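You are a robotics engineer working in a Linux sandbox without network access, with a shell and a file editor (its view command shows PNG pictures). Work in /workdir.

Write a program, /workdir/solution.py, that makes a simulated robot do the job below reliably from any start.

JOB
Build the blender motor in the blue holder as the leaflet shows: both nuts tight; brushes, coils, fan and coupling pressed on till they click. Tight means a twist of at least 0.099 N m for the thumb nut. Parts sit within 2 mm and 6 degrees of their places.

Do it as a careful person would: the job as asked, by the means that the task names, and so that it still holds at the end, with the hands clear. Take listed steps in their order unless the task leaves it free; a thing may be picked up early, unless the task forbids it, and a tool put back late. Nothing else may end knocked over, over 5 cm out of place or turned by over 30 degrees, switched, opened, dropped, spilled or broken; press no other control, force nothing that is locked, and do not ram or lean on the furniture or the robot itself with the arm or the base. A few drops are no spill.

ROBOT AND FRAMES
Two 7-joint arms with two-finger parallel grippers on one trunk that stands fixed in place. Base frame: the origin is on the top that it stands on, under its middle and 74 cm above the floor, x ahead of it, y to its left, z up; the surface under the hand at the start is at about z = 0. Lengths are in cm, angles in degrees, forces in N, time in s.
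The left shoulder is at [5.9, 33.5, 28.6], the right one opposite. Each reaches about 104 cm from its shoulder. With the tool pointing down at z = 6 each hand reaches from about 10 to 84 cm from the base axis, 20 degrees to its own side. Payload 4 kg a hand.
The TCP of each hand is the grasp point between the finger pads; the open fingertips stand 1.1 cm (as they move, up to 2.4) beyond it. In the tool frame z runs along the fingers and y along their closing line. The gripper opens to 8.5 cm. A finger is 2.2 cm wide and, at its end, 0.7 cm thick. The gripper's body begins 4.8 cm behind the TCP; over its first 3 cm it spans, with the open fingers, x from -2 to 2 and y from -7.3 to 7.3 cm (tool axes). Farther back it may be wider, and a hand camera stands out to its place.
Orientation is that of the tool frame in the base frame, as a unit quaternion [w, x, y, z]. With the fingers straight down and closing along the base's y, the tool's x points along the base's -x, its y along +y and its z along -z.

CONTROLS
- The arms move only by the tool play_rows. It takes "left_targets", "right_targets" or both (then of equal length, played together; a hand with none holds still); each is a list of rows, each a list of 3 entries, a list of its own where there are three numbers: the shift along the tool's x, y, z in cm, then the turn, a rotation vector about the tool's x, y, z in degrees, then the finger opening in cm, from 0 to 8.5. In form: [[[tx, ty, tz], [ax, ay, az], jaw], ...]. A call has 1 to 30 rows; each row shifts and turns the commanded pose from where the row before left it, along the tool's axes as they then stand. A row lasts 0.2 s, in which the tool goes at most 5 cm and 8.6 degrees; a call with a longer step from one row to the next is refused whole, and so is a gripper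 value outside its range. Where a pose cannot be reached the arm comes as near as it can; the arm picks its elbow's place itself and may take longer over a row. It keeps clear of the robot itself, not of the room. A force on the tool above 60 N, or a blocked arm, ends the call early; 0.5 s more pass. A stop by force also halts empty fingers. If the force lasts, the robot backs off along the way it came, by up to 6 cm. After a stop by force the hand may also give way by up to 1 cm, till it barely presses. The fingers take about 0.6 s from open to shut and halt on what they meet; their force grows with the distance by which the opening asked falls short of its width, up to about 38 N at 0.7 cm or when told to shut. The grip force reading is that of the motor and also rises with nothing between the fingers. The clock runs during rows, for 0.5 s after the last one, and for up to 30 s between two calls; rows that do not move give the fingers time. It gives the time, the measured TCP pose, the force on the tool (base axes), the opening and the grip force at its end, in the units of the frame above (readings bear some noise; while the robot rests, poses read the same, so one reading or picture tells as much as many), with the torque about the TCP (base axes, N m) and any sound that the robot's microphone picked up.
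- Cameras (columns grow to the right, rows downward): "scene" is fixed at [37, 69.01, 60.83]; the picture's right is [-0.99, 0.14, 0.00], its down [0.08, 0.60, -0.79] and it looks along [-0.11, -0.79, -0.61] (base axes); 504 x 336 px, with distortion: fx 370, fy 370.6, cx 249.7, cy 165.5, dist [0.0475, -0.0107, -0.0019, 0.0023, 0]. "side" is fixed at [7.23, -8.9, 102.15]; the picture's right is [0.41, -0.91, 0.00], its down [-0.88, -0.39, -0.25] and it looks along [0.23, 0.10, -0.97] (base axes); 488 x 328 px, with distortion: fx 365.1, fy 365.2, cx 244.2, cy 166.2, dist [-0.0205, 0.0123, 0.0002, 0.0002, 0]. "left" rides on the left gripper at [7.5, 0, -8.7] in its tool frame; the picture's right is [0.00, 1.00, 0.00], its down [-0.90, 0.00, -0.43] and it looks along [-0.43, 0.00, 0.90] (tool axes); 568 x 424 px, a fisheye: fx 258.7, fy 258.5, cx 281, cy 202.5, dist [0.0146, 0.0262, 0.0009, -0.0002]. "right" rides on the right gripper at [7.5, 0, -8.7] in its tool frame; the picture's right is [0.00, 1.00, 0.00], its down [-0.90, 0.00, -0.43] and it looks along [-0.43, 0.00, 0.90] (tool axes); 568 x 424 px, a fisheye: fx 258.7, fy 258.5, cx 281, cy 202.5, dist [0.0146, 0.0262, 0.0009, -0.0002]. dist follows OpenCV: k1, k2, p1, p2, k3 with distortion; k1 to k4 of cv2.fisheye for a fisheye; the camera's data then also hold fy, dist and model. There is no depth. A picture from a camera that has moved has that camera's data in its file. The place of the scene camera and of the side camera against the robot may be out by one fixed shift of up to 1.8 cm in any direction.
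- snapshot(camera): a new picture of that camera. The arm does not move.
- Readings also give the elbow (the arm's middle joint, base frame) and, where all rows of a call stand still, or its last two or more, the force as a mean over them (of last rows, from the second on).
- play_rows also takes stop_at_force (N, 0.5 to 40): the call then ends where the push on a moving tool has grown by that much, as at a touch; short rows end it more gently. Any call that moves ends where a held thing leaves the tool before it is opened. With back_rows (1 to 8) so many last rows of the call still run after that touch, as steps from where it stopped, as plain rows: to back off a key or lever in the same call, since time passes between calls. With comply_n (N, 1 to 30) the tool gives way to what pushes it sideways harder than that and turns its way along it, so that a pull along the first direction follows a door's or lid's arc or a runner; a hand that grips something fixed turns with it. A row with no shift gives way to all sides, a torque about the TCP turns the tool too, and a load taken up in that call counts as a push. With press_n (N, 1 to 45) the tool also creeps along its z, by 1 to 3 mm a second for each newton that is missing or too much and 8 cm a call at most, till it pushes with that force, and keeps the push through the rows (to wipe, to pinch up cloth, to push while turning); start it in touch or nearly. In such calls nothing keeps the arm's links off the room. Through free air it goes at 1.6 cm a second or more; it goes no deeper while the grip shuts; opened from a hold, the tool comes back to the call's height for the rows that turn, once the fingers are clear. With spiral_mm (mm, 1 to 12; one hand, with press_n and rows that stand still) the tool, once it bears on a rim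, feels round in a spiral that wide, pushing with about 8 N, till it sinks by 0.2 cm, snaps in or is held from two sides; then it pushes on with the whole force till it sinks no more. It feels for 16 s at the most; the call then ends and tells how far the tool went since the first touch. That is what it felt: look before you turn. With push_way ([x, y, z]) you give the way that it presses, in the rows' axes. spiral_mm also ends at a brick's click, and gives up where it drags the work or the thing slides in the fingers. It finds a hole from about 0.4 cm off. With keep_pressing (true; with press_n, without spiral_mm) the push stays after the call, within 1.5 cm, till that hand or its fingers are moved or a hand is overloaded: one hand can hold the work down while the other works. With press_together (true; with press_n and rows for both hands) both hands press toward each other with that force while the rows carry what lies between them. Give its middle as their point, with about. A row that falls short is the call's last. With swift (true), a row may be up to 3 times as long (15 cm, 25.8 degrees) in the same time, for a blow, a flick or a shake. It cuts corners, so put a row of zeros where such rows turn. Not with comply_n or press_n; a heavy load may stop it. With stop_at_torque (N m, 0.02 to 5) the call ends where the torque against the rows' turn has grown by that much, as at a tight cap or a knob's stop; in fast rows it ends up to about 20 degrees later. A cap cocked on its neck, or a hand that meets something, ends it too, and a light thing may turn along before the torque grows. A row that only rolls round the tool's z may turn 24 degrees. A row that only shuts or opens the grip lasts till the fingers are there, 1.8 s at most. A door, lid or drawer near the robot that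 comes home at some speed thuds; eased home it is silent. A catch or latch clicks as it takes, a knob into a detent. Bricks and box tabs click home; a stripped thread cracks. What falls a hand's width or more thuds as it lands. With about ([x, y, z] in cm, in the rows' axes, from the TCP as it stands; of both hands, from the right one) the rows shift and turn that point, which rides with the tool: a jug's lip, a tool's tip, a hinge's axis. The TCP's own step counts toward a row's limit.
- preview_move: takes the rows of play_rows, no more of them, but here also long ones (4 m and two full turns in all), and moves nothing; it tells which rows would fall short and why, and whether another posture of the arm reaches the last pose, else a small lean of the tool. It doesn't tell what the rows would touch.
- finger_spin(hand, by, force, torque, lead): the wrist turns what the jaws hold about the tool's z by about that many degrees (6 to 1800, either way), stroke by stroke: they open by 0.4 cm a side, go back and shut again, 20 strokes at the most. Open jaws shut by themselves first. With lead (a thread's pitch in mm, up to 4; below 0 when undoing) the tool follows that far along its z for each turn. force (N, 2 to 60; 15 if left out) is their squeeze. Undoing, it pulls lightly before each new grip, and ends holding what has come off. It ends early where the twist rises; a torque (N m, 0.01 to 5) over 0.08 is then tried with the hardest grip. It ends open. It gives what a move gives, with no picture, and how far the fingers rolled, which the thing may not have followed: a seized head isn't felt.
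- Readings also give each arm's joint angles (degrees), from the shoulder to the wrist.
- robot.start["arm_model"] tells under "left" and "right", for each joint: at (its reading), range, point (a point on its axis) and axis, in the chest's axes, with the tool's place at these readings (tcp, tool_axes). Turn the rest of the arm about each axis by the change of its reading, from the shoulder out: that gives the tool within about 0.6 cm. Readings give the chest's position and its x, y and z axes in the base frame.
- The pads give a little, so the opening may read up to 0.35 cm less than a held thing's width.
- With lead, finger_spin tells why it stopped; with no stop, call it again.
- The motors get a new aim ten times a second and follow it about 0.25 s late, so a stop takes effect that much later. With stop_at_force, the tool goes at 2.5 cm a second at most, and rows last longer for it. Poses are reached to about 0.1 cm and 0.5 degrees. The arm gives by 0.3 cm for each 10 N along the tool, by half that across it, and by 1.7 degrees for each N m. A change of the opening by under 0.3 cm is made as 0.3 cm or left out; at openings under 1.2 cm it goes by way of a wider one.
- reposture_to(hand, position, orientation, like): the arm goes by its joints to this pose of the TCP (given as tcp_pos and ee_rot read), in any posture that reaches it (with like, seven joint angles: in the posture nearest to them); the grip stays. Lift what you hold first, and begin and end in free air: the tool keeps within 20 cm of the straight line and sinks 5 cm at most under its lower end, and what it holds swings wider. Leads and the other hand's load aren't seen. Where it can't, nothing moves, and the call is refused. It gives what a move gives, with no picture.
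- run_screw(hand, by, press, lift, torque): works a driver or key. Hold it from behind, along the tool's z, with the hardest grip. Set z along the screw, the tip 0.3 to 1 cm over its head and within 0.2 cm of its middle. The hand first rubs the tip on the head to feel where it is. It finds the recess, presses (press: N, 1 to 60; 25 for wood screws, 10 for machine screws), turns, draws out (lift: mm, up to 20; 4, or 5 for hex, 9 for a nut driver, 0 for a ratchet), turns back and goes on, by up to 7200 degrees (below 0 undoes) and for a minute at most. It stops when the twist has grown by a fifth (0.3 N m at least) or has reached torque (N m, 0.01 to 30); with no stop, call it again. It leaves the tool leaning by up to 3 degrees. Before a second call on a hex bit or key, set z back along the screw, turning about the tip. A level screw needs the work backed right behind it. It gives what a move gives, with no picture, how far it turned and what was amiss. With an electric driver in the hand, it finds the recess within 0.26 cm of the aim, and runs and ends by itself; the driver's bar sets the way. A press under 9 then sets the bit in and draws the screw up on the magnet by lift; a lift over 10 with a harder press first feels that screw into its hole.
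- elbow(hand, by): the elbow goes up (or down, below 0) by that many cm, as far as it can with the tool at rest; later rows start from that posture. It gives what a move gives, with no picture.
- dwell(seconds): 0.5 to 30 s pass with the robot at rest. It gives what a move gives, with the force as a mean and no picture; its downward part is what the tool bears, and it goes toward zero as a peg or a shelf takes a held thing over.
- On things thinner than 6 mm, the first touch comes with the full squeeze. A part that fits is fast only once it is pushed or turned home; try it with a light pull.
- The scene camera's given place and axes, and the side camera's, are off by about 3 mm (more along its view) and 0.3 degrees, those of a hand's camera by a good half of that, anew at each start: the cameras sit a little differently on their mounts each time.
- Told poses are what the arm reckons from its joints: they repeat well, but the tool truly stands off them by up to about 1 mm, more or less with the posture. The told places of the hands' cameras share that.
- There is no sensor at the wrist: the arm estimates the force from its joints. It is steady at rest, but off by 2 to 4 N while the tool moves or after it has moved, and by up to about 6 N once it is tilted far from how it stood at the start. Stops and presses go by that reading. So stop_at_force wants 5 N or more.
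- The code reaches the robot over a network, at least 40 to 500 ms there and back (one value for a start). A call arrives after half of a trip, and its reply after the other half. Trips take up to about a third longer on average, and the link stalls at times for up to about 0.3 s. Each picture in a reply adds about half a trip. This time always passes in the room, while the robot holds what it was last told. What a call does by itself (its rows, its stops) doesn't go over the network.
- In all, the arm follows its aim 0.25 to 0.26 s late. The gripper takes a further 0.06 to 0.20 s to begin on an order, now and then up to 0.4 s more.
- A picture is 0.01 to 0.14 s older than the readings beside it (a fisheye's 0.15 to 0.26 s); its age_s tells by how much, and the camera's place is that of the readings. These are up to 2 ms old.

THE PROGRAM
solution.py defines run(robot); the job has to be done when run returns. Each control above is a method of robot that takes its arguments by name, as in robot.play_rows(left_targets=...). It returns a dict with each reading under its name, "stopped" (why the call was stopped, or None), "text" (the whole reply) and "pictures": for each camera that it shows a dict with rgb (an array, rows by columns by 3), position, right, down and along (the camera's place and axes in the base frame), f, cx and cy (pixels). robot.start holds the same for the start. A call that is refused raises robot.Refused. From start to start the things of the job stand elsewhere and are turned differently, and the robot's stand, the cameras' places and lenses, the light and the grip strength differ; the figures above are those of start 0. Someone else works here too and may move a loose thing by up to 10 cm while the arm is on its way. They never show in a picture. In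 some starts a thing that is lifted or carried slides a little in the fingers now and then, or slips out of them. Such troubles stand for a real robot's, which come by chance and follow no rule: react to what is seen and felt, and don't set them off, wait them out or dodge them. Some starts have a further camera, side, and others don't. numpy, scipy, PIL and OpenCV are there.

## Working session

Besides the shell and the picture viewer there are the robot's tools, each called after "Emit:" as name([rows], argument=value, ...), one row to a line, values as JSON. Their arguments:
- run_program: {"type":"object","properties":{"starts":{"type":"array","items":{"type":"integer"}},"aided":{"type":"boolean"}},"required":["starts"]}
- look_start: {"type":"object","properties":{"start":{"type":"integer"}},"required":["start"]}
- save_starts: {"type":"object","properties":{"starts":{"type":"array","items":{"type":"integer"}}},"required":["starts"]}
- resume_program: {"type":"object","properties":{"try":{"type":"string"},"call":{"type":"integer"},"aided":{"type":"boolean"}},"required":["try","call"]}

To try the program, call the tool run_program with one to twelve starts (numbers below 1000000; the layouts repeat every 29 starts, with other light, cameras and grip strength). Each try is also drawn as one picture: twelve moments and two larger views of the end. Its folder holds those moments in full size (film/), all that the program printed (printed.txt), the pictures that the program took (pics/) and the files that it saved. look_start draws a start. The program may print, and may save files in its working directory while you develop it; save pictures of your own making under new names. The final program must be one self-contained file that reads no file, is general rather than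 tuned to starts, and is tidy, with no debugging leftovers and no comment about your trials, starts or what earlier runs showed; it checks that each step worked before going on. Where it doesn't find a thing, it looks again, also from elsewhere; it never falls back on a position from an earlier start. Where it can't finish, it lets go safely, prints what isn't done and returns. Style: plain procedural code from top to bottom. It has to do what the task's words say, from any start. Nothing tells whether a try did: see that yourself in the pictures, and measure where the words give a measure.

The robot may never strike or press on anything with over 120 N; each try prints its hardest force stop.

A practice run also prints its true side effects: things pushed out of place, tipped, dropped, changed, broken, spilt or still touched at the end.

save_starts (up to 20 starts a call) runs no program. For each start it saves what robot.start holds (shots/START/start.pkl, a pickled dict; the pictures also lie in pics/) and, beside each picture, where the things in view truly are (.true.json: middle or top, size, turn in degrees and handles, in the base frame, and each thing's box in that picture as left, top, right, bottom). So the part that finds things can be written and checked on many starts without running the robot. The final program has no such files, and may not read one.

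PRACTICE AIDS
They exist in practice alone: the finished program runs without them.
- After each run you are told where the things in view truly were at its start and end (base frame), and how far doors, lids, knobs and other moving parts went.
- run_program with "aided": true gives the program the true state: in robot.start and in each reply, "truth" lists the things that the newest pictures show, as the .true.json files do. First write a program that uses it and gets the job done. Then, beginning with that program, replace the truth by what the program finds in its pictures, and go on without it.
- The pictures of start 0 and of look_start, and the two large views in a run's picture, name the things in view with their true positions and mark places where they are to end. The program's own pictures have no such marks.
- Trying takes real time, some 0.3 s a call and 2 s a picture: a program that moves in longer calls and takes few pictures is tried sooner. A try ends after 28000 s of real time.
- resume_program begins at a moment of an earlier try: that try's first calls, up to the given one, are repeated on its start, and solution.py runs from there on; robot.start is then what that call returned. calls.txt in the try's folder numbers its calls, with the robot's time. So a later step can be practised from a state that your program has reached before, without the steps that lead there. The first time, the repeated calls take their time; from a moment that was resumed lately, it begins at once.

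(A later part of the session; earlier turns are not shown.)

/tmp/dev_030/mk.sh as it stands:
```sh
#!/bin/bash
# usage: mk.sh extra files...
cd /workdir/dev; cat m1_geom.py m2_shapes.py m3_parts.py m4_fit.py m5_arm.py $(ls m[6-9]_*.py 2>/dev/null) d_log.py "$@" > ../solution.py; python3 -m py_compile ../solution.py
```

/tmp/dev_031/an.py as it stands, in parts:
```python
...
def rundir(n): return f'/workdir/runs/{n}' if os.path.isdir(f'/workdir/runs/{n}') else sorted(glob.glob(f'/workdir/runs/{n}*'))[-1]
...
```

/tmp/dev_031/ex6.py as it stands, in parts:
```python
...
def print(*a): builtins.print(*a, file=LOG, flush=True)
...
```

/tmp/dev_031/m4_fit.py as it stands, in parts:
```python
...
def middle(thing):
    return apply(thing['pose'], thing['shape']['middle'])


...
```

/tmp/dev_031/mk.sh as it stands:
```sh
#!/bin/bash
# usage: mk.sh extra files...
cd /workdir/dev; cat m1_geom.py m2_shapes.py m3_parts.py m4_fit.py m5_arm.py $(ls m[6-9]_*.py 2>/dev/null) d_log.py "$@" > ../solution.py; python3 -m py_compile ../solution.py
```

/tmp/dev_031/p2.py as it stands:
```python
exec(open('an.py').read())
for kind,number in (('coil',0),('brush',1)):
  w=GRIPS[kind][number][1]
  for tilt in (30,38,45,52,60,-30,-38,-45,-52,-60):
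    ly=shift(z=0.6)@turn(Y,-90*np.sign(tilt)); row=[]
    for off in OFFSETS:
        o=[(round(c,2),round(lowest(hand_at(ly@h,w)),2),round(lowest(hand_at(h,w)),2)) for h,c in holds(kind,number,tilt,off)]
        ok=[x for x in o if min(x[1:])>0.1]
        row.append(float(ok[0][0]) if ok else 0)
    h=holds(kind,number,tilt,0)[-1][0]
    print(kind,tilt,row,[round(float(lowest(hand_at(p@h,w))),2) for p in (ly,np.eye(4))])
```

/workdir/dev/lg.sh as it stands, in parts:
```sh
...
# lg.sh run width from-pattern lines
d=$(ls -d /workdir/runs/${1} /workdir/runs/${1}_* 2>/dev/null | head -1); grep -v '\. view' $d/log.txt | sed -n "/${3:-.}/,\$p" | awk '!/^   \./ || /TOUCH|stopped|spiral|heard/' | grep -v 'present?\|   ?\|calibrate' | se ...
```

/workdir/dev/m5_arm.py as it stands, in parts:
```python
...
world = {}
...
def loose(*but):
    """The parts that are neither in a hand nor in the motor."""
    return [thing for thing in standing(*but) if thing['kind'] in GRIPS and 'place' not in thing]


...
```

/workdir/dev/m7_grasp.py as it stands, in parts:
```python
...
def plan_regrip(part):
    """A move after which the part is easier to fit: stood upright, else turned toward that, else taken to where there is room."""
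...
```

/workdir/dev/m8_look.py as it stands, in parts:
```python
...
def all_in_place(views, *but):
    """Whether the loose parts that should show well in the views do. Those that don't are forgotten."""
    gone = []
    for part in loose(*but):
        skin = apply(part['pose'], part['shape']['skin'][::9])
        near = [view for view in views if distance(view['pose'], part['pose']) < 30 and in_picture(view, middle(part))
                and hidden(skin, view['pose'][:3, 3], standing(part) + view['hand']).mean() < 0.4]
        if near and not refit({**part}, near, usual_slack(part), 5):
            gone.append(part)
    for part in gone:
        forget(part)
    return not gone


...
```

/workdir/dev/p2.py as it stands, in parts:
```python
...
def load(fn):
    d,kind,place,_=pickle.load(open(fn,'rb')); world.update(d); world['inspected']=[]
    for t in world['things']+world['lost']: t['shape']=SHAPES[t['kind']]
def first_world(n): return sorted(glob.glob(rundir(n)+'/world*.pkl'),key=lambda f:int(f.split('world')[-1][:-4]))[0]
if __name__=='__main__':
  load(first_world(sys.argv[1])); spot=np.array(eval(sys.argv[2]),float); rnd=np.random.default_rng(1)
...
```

```bash
cd /workdir/dev; sed -i 's/refit({\*\*part}, near, usual_slack(part), 5)/refit(part, near, usual_slack(part), 5)/' m8_look.py; ./mk.sh; cat > /tmp/t.py <<'EOF'
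exec(open('p2.py').read().replace('__main__','x'))
load(rundir('032_start128')+'/world503.pkl'); world['failed']=[]
for p in loose():
    if p['kind']=='brush':
        for k in range(3):
            plan=plan_regrip(p); print(middle(p),plan['hand'],plan['dbg'],plan['goal'][:3,3]); world['failed'].append((plan['hand'],p['pose']@plan['twin']@plan['hold']))
EOF
python3 /tmp/t.py | sed 's/np.float64//g'; sed -i "s/world\['inspected'\]=\[\]/world['inspected']=[]; world['failed']=[]/" p2.py; f() { sed -n "$2p" ../runs/$1/log.txt | grep -v '\. view' | grep -v '   ? ' | sed 's/array(//g; s/  */ /g; s/\[ /[/g; s/ \]/]/g' | cut -c1-${3:-170}; }; grep -E "^plan" ../runs/032_start153/log.txt | sed 's/array(//g; s/  */ /g' | tail -14 | cut -c1-130; f 032_start149 880,895
```

```text
[39.515 23.758  0.6  ] right ((14.561305390309137), 1, 60.0, 0, (0.43384015753798316), 0.9) [45. 28.  0.]
[39.515 23.758  0.6  ] right ((18.561305390309137), 1, 60.0, 0, (0.43384015753798316), 0.9) [45. 28.  0.]
[39.515 23.758  0.6  ] right ((22.561305390309137), 1, 60.0, 0, (0.43384015753798316), 0.9) [45. 28.  0.]
[12.637 25.7    0.79 ] right ((7.002142443011099), 1, 168.0, -0.45, (0.6028130332814082), 0.4) [42.   16.    1.93]
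[12.637 25.7    0.79 ] right ((11.002142443011099), 1, 168.0, -0.45, (0.6028130332814082), 0.4) [42.   16.    1.93]
[12.637 25.7    0.79 ] right ((15.002142443011099), 1, 168.0, -0.45, (0.6028130332814082), 0.4) [42.   16.    1.93]
plan coil ('left', [ 0.1, 0. , 90. , 0. , 1. , 0.9]), 'to', [47., 32., 1.]), [1., 0., 0.]))
plan coil ('left', [ 0.1, 0. , 90. , 0. , 1. , 0.9]), 'to', [47., 32., 1.]), [1., 0., 0.]))
plan coil ('left', [ 0.09, 0. , 90. , 0. , 1. , 0.9 ]), 'to', [47., 32., 1.]), [1., 0., 0.]))
plan coil ('left', [12.01, 0. , 60. , -0.2 , 0.53, 0.9 ]), 'to', [57., 22., -0.]), [0., 0., 1.]))
plan coil ('left', [ 1.26, 0. , 0. , -0.45, 0.82, 0.9 ]), 'to', [50., 12., 8.]), [-0., 0., 1.]))
plan coil None
plan coil None
plan coil None
plan coil None
plan coil ('right', [ 7.25, 0. , 78. , 0.75, 0.49, 0.4 ]), 'to', [35., -5., 1.]), [1., 0., 0.]))
plan coil ('left', [12.01, 0. , 60. , -0.2 , 0.53, 0.9 ]), 'to', [45., 22., -0.]), [0., 0., 1.]))
plan coil ('left', [1.3 , 0. , 0. , 0.45, 0.82, 0.9 ]), 'to', [50., 8., 9.]), [-0., 0., 1.]))
plan fan ('left', [2.15, 0. , 0. , 0. , 0.74, 0.9 ]), 'to', [50., 10., 11.]), [0., 0., 1.]))
plan coupling ('left', [2.38, 0. , 0. , 0. , 0.75, 0.9 ]), 'to', [50., 10., 12.]), [0., 0., 1.]))
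left [0.04 0.01 0.05] mouth 0.4 0 0
truth carbon brush off [0.06 -0.01 -0.08] tilt 1 yaw 29.0 z [0.0, 1.6]
 . 558 t982 play l 2 [34.58 -10.1 2.61] F [-4. -1. 1.] w 2.49 0.0 
 . 559 t984 play l 4 [36.76 -8.89 5.77] F [-3. -0. -0.] w 2.49 0.2 
 . 560 t985 play l 3 [38.71 -12.37 5.76] F [-3. 2. 0.] w 2.49 0.1 
 . 562 t987 play l 3 [36.7 -8.92 5.77] F [-3. -1. -1.] w 2.49 0.0 
fit brush [108, 109] [32.92 -11. 0.] moved [-0.08 -0. 0.] [-0. 0. -0.95] q 0.724
 present? bearing [29.95 -20.66 0.78] 1 0.602
 present? nut [35.9 -22.4 1.1] 2 0.587
 present? nut [34.22 -28.63 1.1] 2 0.643
 present? brush [26.8 0.03 7.09] 2 0.344
 present? coil [33.24 -21.21 1.01] 2 0.727
forget brush [26.8 0.03 7.09]
truth carbon brush off [0.08 0.1 0.01] tilt 0 yaw 29.0 z [0.0, 1.6]
```

Emit:
run_program(starts=[128,176,183,184,187,188,189,190,191,192,193,194], aided=true)

```text
start 128: the program ran to its end; ended at 2554 s after 1342 calls; force stops 0; side effects: none; picture: runs/033_start128/film.png
truly, at the start (base frame, cm): wound stator middle [20.4, 22.5, 2.5], turned -88.0 degrees; wound rotor middle [35.9, -9.3, 6.7], turned -98.0 degrees; brush plate middle [20.8, 12.5, 1.3], turned -88.0 degrees; bridge bracket middle [29.9, 22.9, 1.6], turned -88.0 degrees; shaft bearing middle [17.4, -32.3, 0.8], turned -91.0 degrees; long spacer middle [17.3, -38.8, 1.4], turned -91.0 degrees; short spacer middle [17.3, -45.3, 0.9], turned -91.0 degrees; shaft bearing middle [23.6, -32.4, 0.8], turned -91.0 degrees; long spacer middle [23.5, -38.9, 1.4], turned -91.0 degrees; short spacer middle [23.5, -45.4, 0.9], turned -91.0 degrees; thumb nut middle [29.8, -32.5, 1.1], turned -91.0 degrees; carbon brush middle [12.7, 25.7, 0.8], turned 168.0 degrees; choke coil middle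 [22.0, -32.6, 1.0], turned 179.0 degrees; thumb nut middle [29.7, -39.0, 1.1], turned -91.0 degrees; carbon brush middle [39.5, 23.8, 0.6], turned -17.0 degrees; choke coil middle [30.7, -30.2, 1.0], turned 161.0 degrees
truly, at the end (base frame, cm): wound stator middle [25.0, -10.0, 4.4], turned -91.0 degrees; wound rotor middle [25.0, -10.0, 6.8], turned -119.0 degrees; brush plate middle [25.0, -10.0, 6.9], turned -91.0 degrees; bridge bracket middle [25.0, -10.0, 8.2], turned -91.0 degrees; shaft bearing middle [25.0, -9.9, 9.4], turned 179.0 degrees; long spacer middle [25.0, -7.7, 2.1], turned -137.0 degrees; short spacer middle [25.1, -7.8, 6.2], turned -136.0 degrees; shaft bearing middle [25.0, -10.0, 1.5], turned -91.0 degrees; long spacer middle [24.9, -12.2, 2.1], turned -121.0 degrees; short spacer middle [25.0, -12.2, 6.2], turned 45.0 degrees; thumb nut middle [24.9, -12.2, 9.7], turned -134.0 degrees; choke coil middle [22.9, -9.9, 9.5], turned 30.0 degrees; thumb nut middle [25.0, -7.7, 9.7], turned 98.0 degrees; carbon brush middle [26.9, -10.0, 7.4], turned -91.0 degrees; choke coil middle [27.2, -10.0, 9.5], turned 74.0 degrees; cooling fan middle [25.0, -10.0, 11.4], turned -60.0 degrees
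The motor is built.

start 176: the program ran to its end; ended at 2389 s after 1242 calls; force stops 0; side effects: none; picture: runs/033_start176/film.png
truly, at the start (base frame, cm): wound stator middle [81.1, 2.0, 2.5], turned 180.0 degrees; wound rotor middle [50.6, -3.1, 6.7], turned -174.0 degrees; brush plate middle [71.1, 2.1, 1.3], turned 180.0 degrees; bridge bracket middle [81.1, -7.5, 1.6], turned 180.0 degrees; shaft bearing middle [30.3, 10.6, 0.8], turned 147.0 degrees; long spacer middle [24.8, 14.1, 1.4], turned 147.0 degrees; short spacer middle [19.3, 17.6, 0.9], turned 147.0 degrees; shaft bearing middle [26.9, 5.3, 0.8], turned 147.0 degrees; long spacer middle [21.4, 8.9, 1.4], turned 147.0 degrees; short spacer middle [16.0, 12.4, 0.9], turned 147.0 degrees; thumb nut middle [23.6, 0.1, 1.1], turned 147.0 degrees; carbon brush middle [52.4, -14.3, 0.6], turned 64.0 degrees; choke coil middle [33.4, 5.3, 0.6], turned -44.0 degrees; thumb nut middle [18.1, 3.6, 1.1], turned 147.0 degrees; carbon brush middle [39.6, -12.0, 0.6], turned 180.0 degrees; choke coil middle [61.2, 14.3, 0.6], turned -130.0 degrees
truly, at the end (base frame, cm): wound stator middle [50.1, 5.0, 4.4], turned 0.0 degrees; wound rotor middle [50.0, 5.0, 6.8], turned -160.0 degrees; brush plate middle [50.0, 5.0, 6.9], turned -180.0 degrees; bridge bracket middle [50.0, 5.0, 8.2], turned 180.0 degrees; shaft bearing middle [50.0, 5.0, 1.5], turned 102.0 degrees; long spacer middle [47.8, 5.0, 2.1], turned 127.0 degrees; short spacer middle [47.8, 5.1, 6.2], turned 150.0 degrees; shaft bearing middle [50.0, 5.0, 9.4], turned 90.0 degrees; long spacer middle [52.3, 5.1, 2.1], turned 127.0 degrees; thumb nut middle [47.8, 5.0, 9.7], turned 173.0 degrees; carbon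 brush middle [50.0, 6.9, 7.4], turned 0.0 degrees; choke coil middle [50.0, 7.1, 9.5], turned -79.0 degrees; thumb nut middle [52.3, 5.0, 9.7], turned 3.0 degrees; carbon brush middle [50.0, 3.2, 7.4], turned 178.0 degrees; choke coil middle [50.0, 2.8, 9.5], turned 15.0 degrees; cooling fan middle [50.0, 5.0, 11.4], turned 179.0 degrees
The motor is built.

start 183: the program ran to its end; ended at 2376 s after 1229 calls; force stops 0; side effects: none; picture: runs/033_start183/film.png
truly, at the start (base frame, cm): wound stator middle [81.9, -0.4, 2.5], turned -176.0 degrees; wound rotor middle [50.6, -7.7, 6.7], turned -174.0 degrees; brush plate middle [71.9, -1.1, 1.3], turned -176.0 degrees; bridge bracket middle [82.5, -9.9, 1.6], turned -176.0 degrees; shaft bearing middle [27.0, 7.4, 0.8], turned 177.0 degrees; long spacer middle [20.6, 7.7, 1.4], turned 177.0 degrees; short spacer middle [14.1, 8.0, 0.9], turned 177.0 degrees; shaft bearing middle [26.8, 1.2, 0.8], turned 177.0 degrees; long spacer middle [20.3, 1.5, 1.4], turned 177.0 degrees; short spacer middle [13.8, 1.8, 0.9], turned 177.0 degrees; thumb nut middle [26.5, -5.0, 1.1], turned 177.0 degrees; carbon brush middle [37.6, 13.6, 0.6], turned -72.0 degrees; choke coil middle [70.7, 6.9, 0.6], turned 68.0 degrees; thumb nut middle [20.0, -4.7, 1.1], turned 177.0 degrees; carbon brush middle [77.1, -14.4, 1.0], turned -110.0 degrees; choke coil middle [71.3, -13.5, 1.0], turned 149.0 degrees
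truly, at the end (base frame, cm): wound stator middle [50.0, 5.0, 4.4], turned -180.0 degrees; wound rotor middle [50.0, 4.9, 6.8], turned -165.0 degrees; brush plate middle [50.0, 5.0, 6.9], turned 180.0 degrees; bridge bracket middle [50.0, 5.0, 8.2], turned 180.0 degrees; shaft bearing middle [50.0, 4.9, 1.5], turned 120.0 degrees; long spacer middle [52.2, 5.0, 2.1], turned 140.0 degrees; short spacer middle [52.3, 5.0, 6.2], turned -180.0 degrees; shaft bearing middle [50.0, 5.0, 9.4], turned 150.0 degrees; long spacer middle [47.7, 4.9, 2.1], turned 127.0 degrees; short spacer middle [47.8, 5.0, 6.2], turned 121.0 degrees; thumb nut middle [52.3, 5.0, 9.7], turned -173.0 degrees; carbon brush middle [50.0, 6.8, 7.4], turned 0.0 degrees; choke coil middle [50.0, 7.1, 9.5], turned -163.0 degrees; thumb nut middle [47.8, 5.0, 9.7], turned -171.0 degrees; carbon brush middle [50.0, 3.1, 7.4], turned 0.0 degrees; choke coil middle [50.0, 2.8, 9.5], turned 45.0 degrees
The motor is built.

start 184: the program ran to its end; ended at 2397 s after 1165 calls; force stops 0; side effects: none; picture: runs/033_start184/film.png
truly, at the start (base frame, cm): wound stator middle [26.4, 28.6, 2.5], turned -91.0 degrees; wound rotor middle [37.5, 0.0, 6.7], turned -84.0 degrees; brush plate middle [26.1, 18.6, 1.3], turned -91.0 degrees; bridge bracket middle [35.9, 28.4, 1.6], turned -91.0 degrees; shaft bearing middle [29.6, -20.2, 0.8], turned -105.0 degrees; long spacer middle [28.0, -26.5, 1.4], turned -105.0 degrees; short spacer middle [26.3, -32.8, 0.9], turned -105.0 degrees; shaft bearing middle [35.6, -21.8, 0.8], turned -105.0 degrees; long spacer middle [33.9, -28.1, 1.4], turned -105.0 degrees; short spacer middle [32.2, -34.4, 0.9], turned -105.0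 degrees; thumb nut middle [41.6, -23.5, 1.1], turned -105.0 degrees; carbon brush middle [29.9, 41.1, 0.6], turned 77.0 degrees; choke coil middle [44.8, 2.7, 0.6], turned -32.0 degrees; thumb nut middle [39.9, -29.7, 1.1], turned -105.0 degrees; carbon brush middle [44.6, 9.9, 0.6], turned -29.0 degrees; choke coil middle [41.6, -26.8, 1.0], turned 110.0 degrees
truly, at the end (base frame, cm): wound stator middle [25.0, 0.1, 4.4], turned -90.0 degrees; wound rotor middle [25.0, 0.0, 6.8], turned -106.0 degrees; brush plate middle [25.0, 0.1, 6.9], turned -90.0 degrees; bridge bracket middle [25.0, 0.1, 8.2], turned -90.0 degrees; shaft bearing middle [25.0, 0.0, 1.5], turned -105.0 degrees; long spacer middle [25.0, -2.2, 2.1], turned -111.0 degrees; short spacer middle [25.0, -2.2, 6.2], turned -33.0 degrees; shaft bearing middle [25.0, 0.0, 9.4], turned -120.0 degrees; long spacer middle [25.0, 2.3, 2.1], turned -110.0 degrees; short spacer middle [25.0, 2.3, 6.2], turned -135.0 degrees; thumb nut middle [25.0, -2.2, 9.7], turned -171.0 degrees; carbon brush middle [23.2, 0.1, 7.4], turned 90.0 degrees; choke coil middle [27.2, 0.1, 9.5], turned 88.0 degrees; thumb nut middle [25.0, 2.3, 9.7], turned 172.0 degrees; carbon brush middle [26.9, 0.1, 7.4], turned -90.0 degrees; choke coil middle [22.9, 0.1, 9.5], turned -87.0 degrees
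The motor is built.

start 187: the program ran to its end; ended at 1957 s after 1151 calls; force stops 0; side effects: none; picture: runs/033_start187/film.png
truly, at the start (base frame, cm): wound stator middle [84.1, 9.0, 2.5], turned -179.0 degrees; wound rotor middle [53.8, 2.3, 6.7], turned 180.0 degrees; brush plate middle [74.1, 8.8, 1.3], turned -179.0 degrees; bridge bracket middle [84.4, -0.5, 1.6], turned -179.0 degrees; shaft bearing middle [37.0, 10.2, 0.8], turned 180.0 degrees; long spacer middle [30.5, 10.2, 1.4], turned -180.0 degrees; short spacer middle [24.0, 10.2, 0.9], turned -180.0 degrees; shaft bearing middle [37.0, 4.0, 0.8], turned 180.0 degrees; long spacer middle [30.5, 4.0, 1.4], turned -180.0 degrees; short spacer middle [24.0, 4.0, 0.9], turned -180.0 degrees; thumb nut middle [37.0, -2.2, 1.1], turned -180.0 degrees; carbon brush middle [62.5, 21.4, 0.6], turned 75.0 degrees; choke coil middle [28.3, -10.0, 0.6], turned -13.0 degrees; thumb nut middle [30.5, -2.2, 1.1], turned -180.0 degrees; carbon brush middle [49.2, 13.3, 1.2], turned 143.0 degrees; choke coil middle [20.3, -12.4, 0.6], turned -179.0 degrees
truly, at the end (base frame, cm): wound stator middle [55.0, 10.0, 4.4], turned 179.0 degrees; wound rotor middle [55.0, 10.0, 6.8], turned 179.0 degrees; brush plate middle [54.9, 10.0, 6.9], turned 179.0 degrees; bridge bracket middle [86.1, -0.8, 1.7], turned 177.0 degrees; shaft bearing middle [55.0, 10.0, 1.5], turned 135.0 degrees; long spacer middle [52.7, 10.0, 2.1], turned 134.0 degrees; shaft bearing middle [37.0, 4.0, 0.8], turned -180.0 degrees; long spacer middle [57.3, 9.9, 2.1], turned 168.0 degrees; thumb nut middle [37.0, -2.2, 1.1], turned -180.0 degrees; carbon brush middle [55.0, 11.9, 7.4], turned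 -1.0 degrees; choke coil middle [28.3, -10.0, 0.6], turned -13.0 degrees; thumb nut middle [30.5, -2.2, 1.1], turned -180.0 degrees; carbon brush middle [54.9, 8.2, 7.4], turned 178.0 degrees; choke coil middle [20.3, -12.4, 0.6], turned -179.0 degrees; cooling fan middle [74.4, -0.7, 0.9], turned -179.0 degrees; star coupling middle [24.0, -2.2, 1.3], turned -180.0 degrees
Not done: no bridge was found; the bridge is not fitted; the bearing is not fitted; the nut is not fitted; the nut is not fitted; the coil is not fitted; the coil is not fitted; the fan is not fitted; the coupling is not fitted

start 188: the program ran to its end; ended at 2745 s after 1235 calls; force stops 0; side effects: none; picture: runs/033_start188/film.png
truly, at the start (base frame, cm): wound stator middle [75.6, 15.9, 2.5], turned 174.0 degrees; wound rotor middle [49.4, -8.8, 6.7], turned -173.0 degrees; brush plate middle [65.6, 17.0, 1.3], turned 174.0 degrees; bridge bracket middle [74.6, 6.5, 1.6], turned 174.0 degrees; shaft bearing middle [25.6, 13.2, 0.8], turned -161.0 degrees; long spacer middle [19.5, 11.1, 1.4], turned -161.0 degrees; short spacer middle [13.3, 9.0, 0.9], turned -161.0 degrees; shaft bearing middle [27.6, 7.3, 0.8], turned -161.0 degrees; long spacer middle [21.5, 5.2, 1.4], turned -161.0 degrees; short spacer middle [15.3, 3.1, 0.9], turned -161.0 degrees; thumb nut middle [29.6, 1.4, 1.1], turned -161.0 degrees; carbon brush middle [64.8, 24.9, 0.8], turned 77.0 degrees; choke coil middle [61.0, 9.7, 1.0], turned -74.0 degrees; thumb nut middle [23.4, -0.7, 1.1], turned -161.0 degrees; carbon brush middle [67.8, 9.4, 1.0], turned 107.0 degrees; choke coil middle [47.0, 13.2, 0.6], turned -114.0 degrees
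truly, at the end (base frame, cm): wound stator middle [50.0, 5.0, 4.4], turned 180.0 degrees; wound rotor middle [50.0, 5.0, 6.8], turned -166.0 degrees; brush plate middle [50.0, 5.0, 6.9], turned 180.0 degrees; bridge bracket middle [50.0, 5.0, 8.2], turned 180.0 degrees; shaft bearing middle [50.0, 5.0, 9.4], turned 150.0 degrees; long spacer middle [47.8, 4.9, 2.1], turned 171.0 degrees; short spacer middle [47.8, 5.0, 6.2], turned -166.0 degrees; shaft bearing middle [50.0, 5.0, 1.5], turned 150.0 degrees; long spacer middle [52.3, 5.0, 2.1], turned 169.0 degrees; short spacer middle [52.3, 5.0, 6.2], turned 179.0 degrees; thumb nut middle [52.3, 5.0, 9.7], turned 100.0 degrees; carbon brush middle [50.0, 3.1, 7.4], turned -180.0 degrees; choke coil middle [50.0, 2.8, 9.5], turned 16.0 degrees; thumb nut middle [47.8, 5.0, 9.7], turned -160.0 degrees; carbon brush middle [50.0, 6.8, 7.4], turned -1.0 degrees; choke coil middle [50.0, 7.1, 9.5], turned 17.0 degrees
The motor is built.

start 189: the program ran to its end; ended at 2846 s after 1259 calls; force stops 0; side effects: none; picture: runs/033_start189/film.png
truly, at the start (base frame, cm): wound stator middle [80.1, 6.0, 2.5], turned -180.0 degrees; wound rotor middle [49.4, -3.7, 6.7], turned 175.0 degrees; brush plate middle [70.1, 6.0, 1.3], turned -180.0 degrees; bridge bracket middle [80.1, -3.5, 1.6], turned -180.0 degrees; shaft bearing middle [29.9, 5.9, 0.8], turned 170.0 degrees; long spacer middle [23.5, 7.0, 1.4], turned 170.0 degrees; short spacer middle [17.1, 8.1, 0.9], turned 170.0 degrees; shaft bearing middle [28.8, -0.2, 0.8], turned 170.0 degrees; long spacer middle [22.4, 0.9, 1.4], turned 170.0 degrees; short spacer middle [16.0, 2.0, 0.9], turned 170.0 degrees; thumb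 nut middle [27.7, -6.4, 1.1], turned 170.0 degrees; carbon brush middle [52.8, -12.8, 0.6], turned -171.0 degrees; choke coil middle [58.7, 14.3, 0.6], turned -87.0 degrees; thumb nut middle [21.3, -5.2, 1.1], turned 170.0 degrees; carbon brush middle [84.1, -4.3, 1.0], turned 82.0 degrees; choke coil middle [71.6, -0.2, 1.0], turned -123.0 degrees
truly, at the end (base frame, cm): wound stator middle [50.0, 5.0, 4.4], turned -180.0 degrees; wound rotor middle [50.0, 5.0, 6.8], turned -165.0 degrees; brush plate middle [50.0, 5.0, 6.9], turned -180.0 degrees; bridge bracket middle [50.0, 5.0, 8.2], turned -180.0 degrees; shaft bearing middle [50.0, 5.0, 1.5], turned 120.0 degrees; long spacer middle [52.3, 5.0, 2.1], turned 134.0 degrees; short spacer middle [52.3, 5.0, 6.2], turned 179.0 degrees; shaft bearing middle [50.1, 5.0, 9.4], turned -150.0 degrees; thumb nut middle [52.3, 5.0, 9.7], turned 175.0 degrees; carbon brush middle [50.0, 6.9, 7.4], turned 0.0 degrees; choke coil middle [50.0, 7.2, 9.5], turned 19.0 degrees; carbon brush middle [50.0, 3.2, 7.4], turned -1.0 degrees; choke coil middle [50.0, 2.9, 9.5], turned 16.0 degrees; cooling fan middle [50.0, 5.0, 11.4], turned 180.0 degrees; star coupling middle [50.0, 5.0, 12.9], turned -106.0 degrees
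The motor is built.

start 190: the program ran to its end; ended at 2379 s after 1247 calls; force stops 0; side effects: none; picture: runs/033_start190/film.png
truly, at the start (base frame, cm): wound stator middle [78.6, 4.6, 2.5], turned -177.0 degrees; wound rotor middle [50.1, -6.7, 6.7], turned 158.0 degrees; brush plate middle [68.6, 4.1, 1.3], turned -177.0 degrees; bridge bracket middle [79.1, -4.9, 1.6], turned -177.0 degrees; shaft bearing middle [31.1, 6.7, 0.8], turned 164.0 degrees; long spacer middle [24.9, 8.6, 1.4], turned 164.0 degrees; short spacer middle [18.6, 10.4, 0.9], turned 164.0 degrees; shaft bearing middle [29.3, 0.8, 0.8], turned 164.0 degrees; long spacer middle [23.1, 2.6, 1.4], turned 164.0 degrees; short spacer middle [16.9, 4.5, 0.9], turned 164.0 degrees; thumb nut middle [27.6, -5.2, 1.1], turned 164.0 degrees; carbon brush middle [92.0, 7.2, 0.6], turned -7.0 degrees; choke coil middle [23.6, -3.4, 1.0], turned 149.0 degrees; thumb nut middle [21.4, -3.3, 1.1], turned 164.0 degrees; carbon brush middle [34.5, -16.4, 0.6], turned 41.0 degrees; choke coil middle [52.9, -18.7, 0.6], turned -99.0 degrees
truly, at the end (base frame, cm): wound stator middle [50.0, 5.0, 4.4], turned 180.0 degrees; wound rotor middle [50.0, 5.0, 6.8], turned 165.0 degrees; brush plate middle [50.0, 5.0, 6.9], turned 180.0 degrees; bridge bracket middle [50.0, 5.0, 8.2], turned 180.0 degrees; shaft bearing middle [50.0, 5.0, 1.5], turned 120.0 degrees; long spacer middle [47.7, 5.0, 2.1], turned 138.0 degrees; shaft bearing middle [50.0, 5.0, 9.4], turned 150.0 degrees; thumb nut middle [47.7, 5.0, 9.7], turned 169.0 degrees; carbon brush middle [50.0, 6.8, 7.4], turned 0.0 degrees; choke coil middle [50.0, 7.1, 9.5], turned 105.0 degrees; thumb nut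 middle [52.2, 5.0, 9.7], turned 124.0 degrees; carbon brush middle [50.0, 3.1, 7.4], turned -180.0 degrees; choke coil middle [50.0, 2.8, 9.5], turned 14.0 degrees; cooling fan middle [50.0, 5.0, 11.4], turned 180.0 degrees; star coupling middle [50.0, 5.0, 12.9], turned -90.0 degrees
The motor is built.

start 191: the program ran to its end; ended at 2563 s after 1298 calls; force stops 0; side effects: none; picture: runs/033_start191/film.png
truly, at the start (base frame, cm): wound stator middle [80.9, 15.1, 2.5], turned 172.0 degrees; wound rotor middle [49.8, -2.7, 6.7], turned 179.0 degrees; brush plate middle [71.0, 16.4, 1.3], turned 172.0 degrees; bridge bracket middle [79.6, 5.7, 1.6], turned 172.0 degrees; shaft bearing middle [28.6, 8.4, 0.8], turned 174.0 degrees; long spacer middle [22.1, 9.0, 1.4], turned 174.0 degrees; short spacer middle [15.6, 9.6, 0.9], turned 174.0 degrees; shaft bearing middle [28.0, 2.2, 0.8], turned 174.0 degrees; long spacer middle [21.5, 2.8, 1.4], turned 174.0 degrees; short spacer middle [15.0, 3.5, 0.9], turned 174.0 degrees; thumb nut middle [27.4, -4.0, 1.1], turned 174.0 degrees; carbon brush middle [71.3, -11.1, 0.6], turned -133.0 degrees; choke coil middle [43.7, 23.1, 0.6], turned 179.0 degrees; thumb nut middle [20.9, -3.3, 1.1], turned 174.0 degrees; carbon brush middle [69.0, -5.3, 0.6], turned 121.0 degrees; choke coil middle [44.5, 1.8, 0.6], turned -123.0 degrees
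truly, at the end (base frame, cm): wound stator middle [50.1, 10.0, 4.4], turned -180.0 degrees; wound rotor middle [50.1, 10.0, 6.8], turned -164.0 degrees; brush plate middle [50.0, 10.0, 6.9], turned -180.0 degrees; bridge bracket middle [50.1, 10.0, 8.2], turned -180.0 degrees; shaft bearing middle [50.0, 10.0, 1.5], turned 120.0 degrees; long spacer middle [52.3, 10.0, 2.1], turned 147.0 degrees; shaft bearing middle [50.1, 10.0, 9.4], turned 150.0 degrees; long spacer middle [47.8, 10.0, 2.1], turned 136.0 degrees; thumb nut middle [52.3, 10.0, 9.7], turned 169.0 degrees; carbon brush middle [50.0, 8.2, 7.4], turned 0.0 degrees; choke coil middle [50.1, 7.9, 9.5], turned 15.0 degrees; thumb nut middle [47.8, 10.0, 9.7], turned -177.0 degrees; carbon brush middle [50.0, 11.9, 7.4], turned 0.0 degrees; choke coil middle [50.1, 12.2, 9.5], turned -31.0 degrees; cooling fan middle [50.1, 10.0, 11.4], turned 180.0 degrees; star coupling middle [50.1, 10.0, 12.9], turned -75.0 degrees
The motor is built.

start 192: the program ran to its end; ended at 2463 s after 1246 calls; force stops 0; side effects: none; picture: runs/033_start192/film.png
truly, at the start (base frame, cm): wound stator middle [87.8, 15.6, 2.5], turned 162.0 degrees; wound rotor middle [53.8, -1.7, 6.7], turned -180.0 degrees; brush plate middle [78.3, 18.7, 1.3], turned 162.0 degrees; bridge bracket middle [84.8, 6.6, 1.6], turned 162.0 degrees; shaft bearing middle [31.5, 17.3, 0.8], turned -166.0 degrees; long spacer middle [25.1, 15.7, 1.4], turned -166.0 degrees; short spacer middle [18.8, 14.1, 0.9], turned -166.0 degrees; shaft bearing middle [32.9, 11.2, 0.8], turned -166.0 degrees; long spacer middle [26.6, 9.7, 1.4], turned -166.0 degrees; short spacer middle [20.3, 8.1, 0.9], turned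 -166.0 degrees; thumb nut middle [34.4, 5.2, 1.1], turned -166.0 degrees; carbon brush middle [41.6, -9.6, 0.6], turned -117.0 degrees; choke coil middle [34.3, -13.4, 0.6], turned 43.0 degrees; thumb nut middle [28.1, 3.7, 1.1], turned -166.0 degrees; carbon brush middle [47.8, 7.5, 0.8], turned 157.0 degrees; choke coil middle [55.6, 3.3, 0.6], turned -7.0 degrees
truly, at the end (base frame, cm): wound stator middle [55.1, 10.0, 4.4], turned 179.0 degrees; wound rotor middle [55.0, 10.0, 6.8], turned -165.0 degrees; brush plate middle [55.0, 10.1, 6.9], turned 179.0 degrees; bridge bracket middle [55.1, 10.1, 8.2], turned 179.0 degrees; shaft bearing middle [55.0, 10.0, 9.4], turned 150.0 degrees; long spacer middle [52.8, 10.1, 2.1], turned 169.0 degrees; shaft bearing middle [55.0, 10.0, 1.5], turned 149.0 degrees; long spacer middle [57.3, 10.0, 2.1], turned 168.0 degrees; thumb nut middle [57.3, 10.0, 9.7], turned -169.0 degrees; carbon brush middle [55.1, 11.9, 7.4], turned -1.0 degrees; choke coil middle [55.0, 7.9, 9.5], turned 13.0 degrees; thumb nut middle [52.8, 10.0, 9.7], turned 88.0 degrees; carbon brush middle [55.0, 8.2, 7.4], turned 0.0 degrees; choke coil middle [55.1, 12.2, 9.5], turned -132.0 degrees; cooling fan middle [55.0, 10.0, 11.4], turned 120.0 degrees; star coupling middle [55.0, 10.0, 12.9], turned 165.0 degrees
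The motor is built.

start 193: the program ran to its end; ended at 2475 s after 1168 calls; force stops 0; side effects: none; picture: runs/033_start193/film.png
truly, at the start (base frame, cm): wound stator middle [84.2, 12.8, 2.5], turned -179.0 degrees; wound rotor middle [55.1, -2.6, 6.7], turned 173.0 degrees; brush plate middle [74.2, 12.6, 1.3], turned -179.0 degrees; bridge bracket middle [84.5, 3.3, 1.6], turned -179.0 degrees; shaft bearing middle [37.0, 10.2, 0.8], turned 180.0 degrees; long spacer middle [30.5, 10.2, 1.4], turned -180.0 degrees; short spacer middle [24.0, 10.2, 0.9], turned -180.0 degrees; shaft bearing middle [37.0, 4.0, 0.8], turned 180.0 degrees; long spacer middle [30.5, 4.0, 1.4], turned -180.0 degrees; short spacer middle [24.0, 4.0, 0.9], turned -180.0 degrees; thumb nut middle [37.0, -2.2, 1.1], turned -180.0 degrees; carbon brush middle [63.3, 13.4, 0.6], turned 1.0 degrees; choke coil middle [20.0, -8.9, 0.6], turned 9.0 degrees; thumb nut middle [30.5, -2.2, 1.1], turned -180.0 degrees; carbon brush middle [40.5, 22.2, 0.6], turned 58.0 degrees; choke coil middle [50.6, 18.5, 0.6], turned -50.0 degrees
truly, at the end (base frame, cm): wound stator middle [55.1, 10.0, 4.4], turned 179.0 degrees; wound rotor middle [55.0, 10.0, 6.8], turned -179.0 degrees; brush plate middle [55.0, 10.0, 6.9], turned 179.0 degrees; bridge bracket middle [55.1, 9.9, 8.2], turned 179.0 degrees; shaft bearing middle [55.0, 10.0, 1.5], turned 135.0 degrees; long spacer middle [52.8, 10.0, 2.1], turned 170.0 degrees; short spacer middle [52.8, 10.0, 6.2], turned -167.0 degrees; shaft bearing middle [55.0, 10.0, 9.4], turned -150.0 degrees; long spacer middle [57.3, 10.0, 2.1], turned 167.0 degrees; short spacer middle [57.3, 9.9, 6.2], turned -171.0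 degrees; thumb nut middle [52.8, 10.0, 9.7], turned 169.0 degrees; carbon brush middle [55.0, 11.8, 7.4], turned 0.0 degrees; choke coil middle [55.1, 12.1, 9.5], turned 0.0 degrees; thumb nut middle [57.3, 10.0, 9.7], turned 146.0 degrees; carbon brush middle [55.0, 8.1, 7.4], turned 0.0 degrees; choke coil middle [55.0, 7.8, 9.5], turned 20.0 degrees
The motor is built.

start 194: the program ran to its end; ended at 2298 s after 1248 calls; force stops 0; side effects: none; picture: runs/033_start194/film.png
truly, at the start (base frame, cm): wound stator middle [78.9, 11.2, 2.5], turned 161.0 degrees; wound rotor middle [46.1, -4.5, 6.7], turned 179.0 degrees; brush plate middle [69.5, 14.5, 1.3], turned 161.0 degrees; bridge bracket middle [75.8, 2.2, 1.6], turned 161.0 degrees; shaft bearing middle [25.6, 10.1, 0.8], turned -167.0 degrees; long spacer middle [19.3, 8.6, 1.4], turned -167.0 degrees; short spacer middle [13.0, 7.1, 0.9], turned -167.0 degrees; shaft bearing middle [27.0, 4.0, 0.8], turned -167.0 degrees; long spacer middle [20.7, 2.6, 1.4], turned -167.0 degrees; short spacer middle [14.4, 1.1, 0.9], turned -167.0 degrees; thumb nut middle [28.4, -2.0, 1.1], turned -167.0 degrees; carbon brush middle [72.4, -9.2, 0.6], turned -7.0 degrees; choke coil middle [38.7, 18.4, 0.6], turned -149.0 degrees; thumb nut middle [22.1, -3.5, 1.1], turned -167.0 degrees; carbon brush middle [73.1, 12.7, 1.0], turned -90.0 degrees; choke coil middle [2.3, 13.2, 0.6], turned 67.0 degrees
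truly, at the end (base frame, cm): wound stator middle [45.0, 10.0, 4.4], turned 1.0 degrees; wound rotor middle [45.0, 10.0, 6.8], turned -179.0 degrees; brush plate middle [45.0, 10.0, 6.9], turned -179.0 degrees; bridge bracket middle [45.0, 10.0, 8.2], turned 0.0 degrees; shaft bearing middle [45.0, 10.0, 9.4], turned 167.0 degrees; long spacer middle [42.8, 10.0, 2.1], turned -168.0 degrees; short spacer middle [42.8, 10.0, 6.2], turned -164.0 degrees; shaft bearing middle [45.0, 10.0, 1.5], turned 136.0 degrees; long spacer middle [47.3, 10.0, 2.1], turned 167.0 degrees; short spacer middle [47.3, 10.0, 6.2], turned 149.0 degrees; thumb nut middle [47.3, 10.0, 9.7], turned -175.0 degrees; carbon brush middle [45.0, 8.1, 7.4], turned 1.0 degrees; choke coil middle [45.0, 12.2, 9.5], turned -30.0 degrees; thumb nut middle [42.8, 10.0, 9.7], turned -166.0 degrees; carbon brush middle [45.0, 11.8, 7.4], turned 1.0 degrees; choke coil middle [45.0, 7.9, 9.5], turned 29.0 degrees
The motor is built.
```

```bash
cd /workdir/dev; ls; cat mk.sh; wc -l m*.py d_log.py ../solution.py; ls ../runs | tail -15
```

```text
all.py
an.py
b1.py
b2.py
b3.py
b4.py
b5.py
b6.py
b7.py
b8.py
ba.py
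br.sh
c1.py
c10.py
c2.py
c3.py
c4.py
c5.py
c6.py
c7.py
c8.py
c9.py
d_log.py
dbg.py
e1.py
e2.py
e3.py
e4.py
e5.py
ex1.py
ex2.py
ex3.py
ex4.py
ex5.py
ex6.py
f1.py
f2.py
f3.py
f4.py
f5.py
f6.py
f7.py
k1.py
kin0.py
leaf.py
lg.sh
lib0.py
m1_geom.py
m2_shapes.py
m3_parts.py
m4_fit.py
m5_arm.py
m6_find.py
m7_grasp.py
m8_look.py
m9_job.py
mk.sh
mount11.npy
p1.py
p2.py
p3.py
r1.py
r2.py
r3.py
r4.py
sub.py
t1.py
t2.py
t3.py
t4.py
t5.py
t6.py
v.py
x1.py
x2.py
#!/bin/bash
# usage: mk.sh extra files...
cd /workdir/dev; cat m1_geom.py m2_shapes.py m3_parts.py m4_fit.py m5_arm.py $(ls m[6-9]_*.py 2>/dev/null) d_log.py "$@" > ../solution.py; python3 -m py_compile ../solution.py
    97 m1_geom.py
   118 m2_shapes.py
   120 m3_parts.py
   117 m4_fit.py
   322 m5_arm.py
   254 m6_find.py
   173 m7_grasp.py
   169 m8_look.py
   352 m9_job.py
    85 d_log.py
  1807 ../solution.py
  3614 total
032_start149
032_start151
032_start153
033_start128
033_start176
033_start183
033_start184
033_start187
033_start188
033_start189
033_start190
033_start191
033_start192
033_start193
033_start194
```

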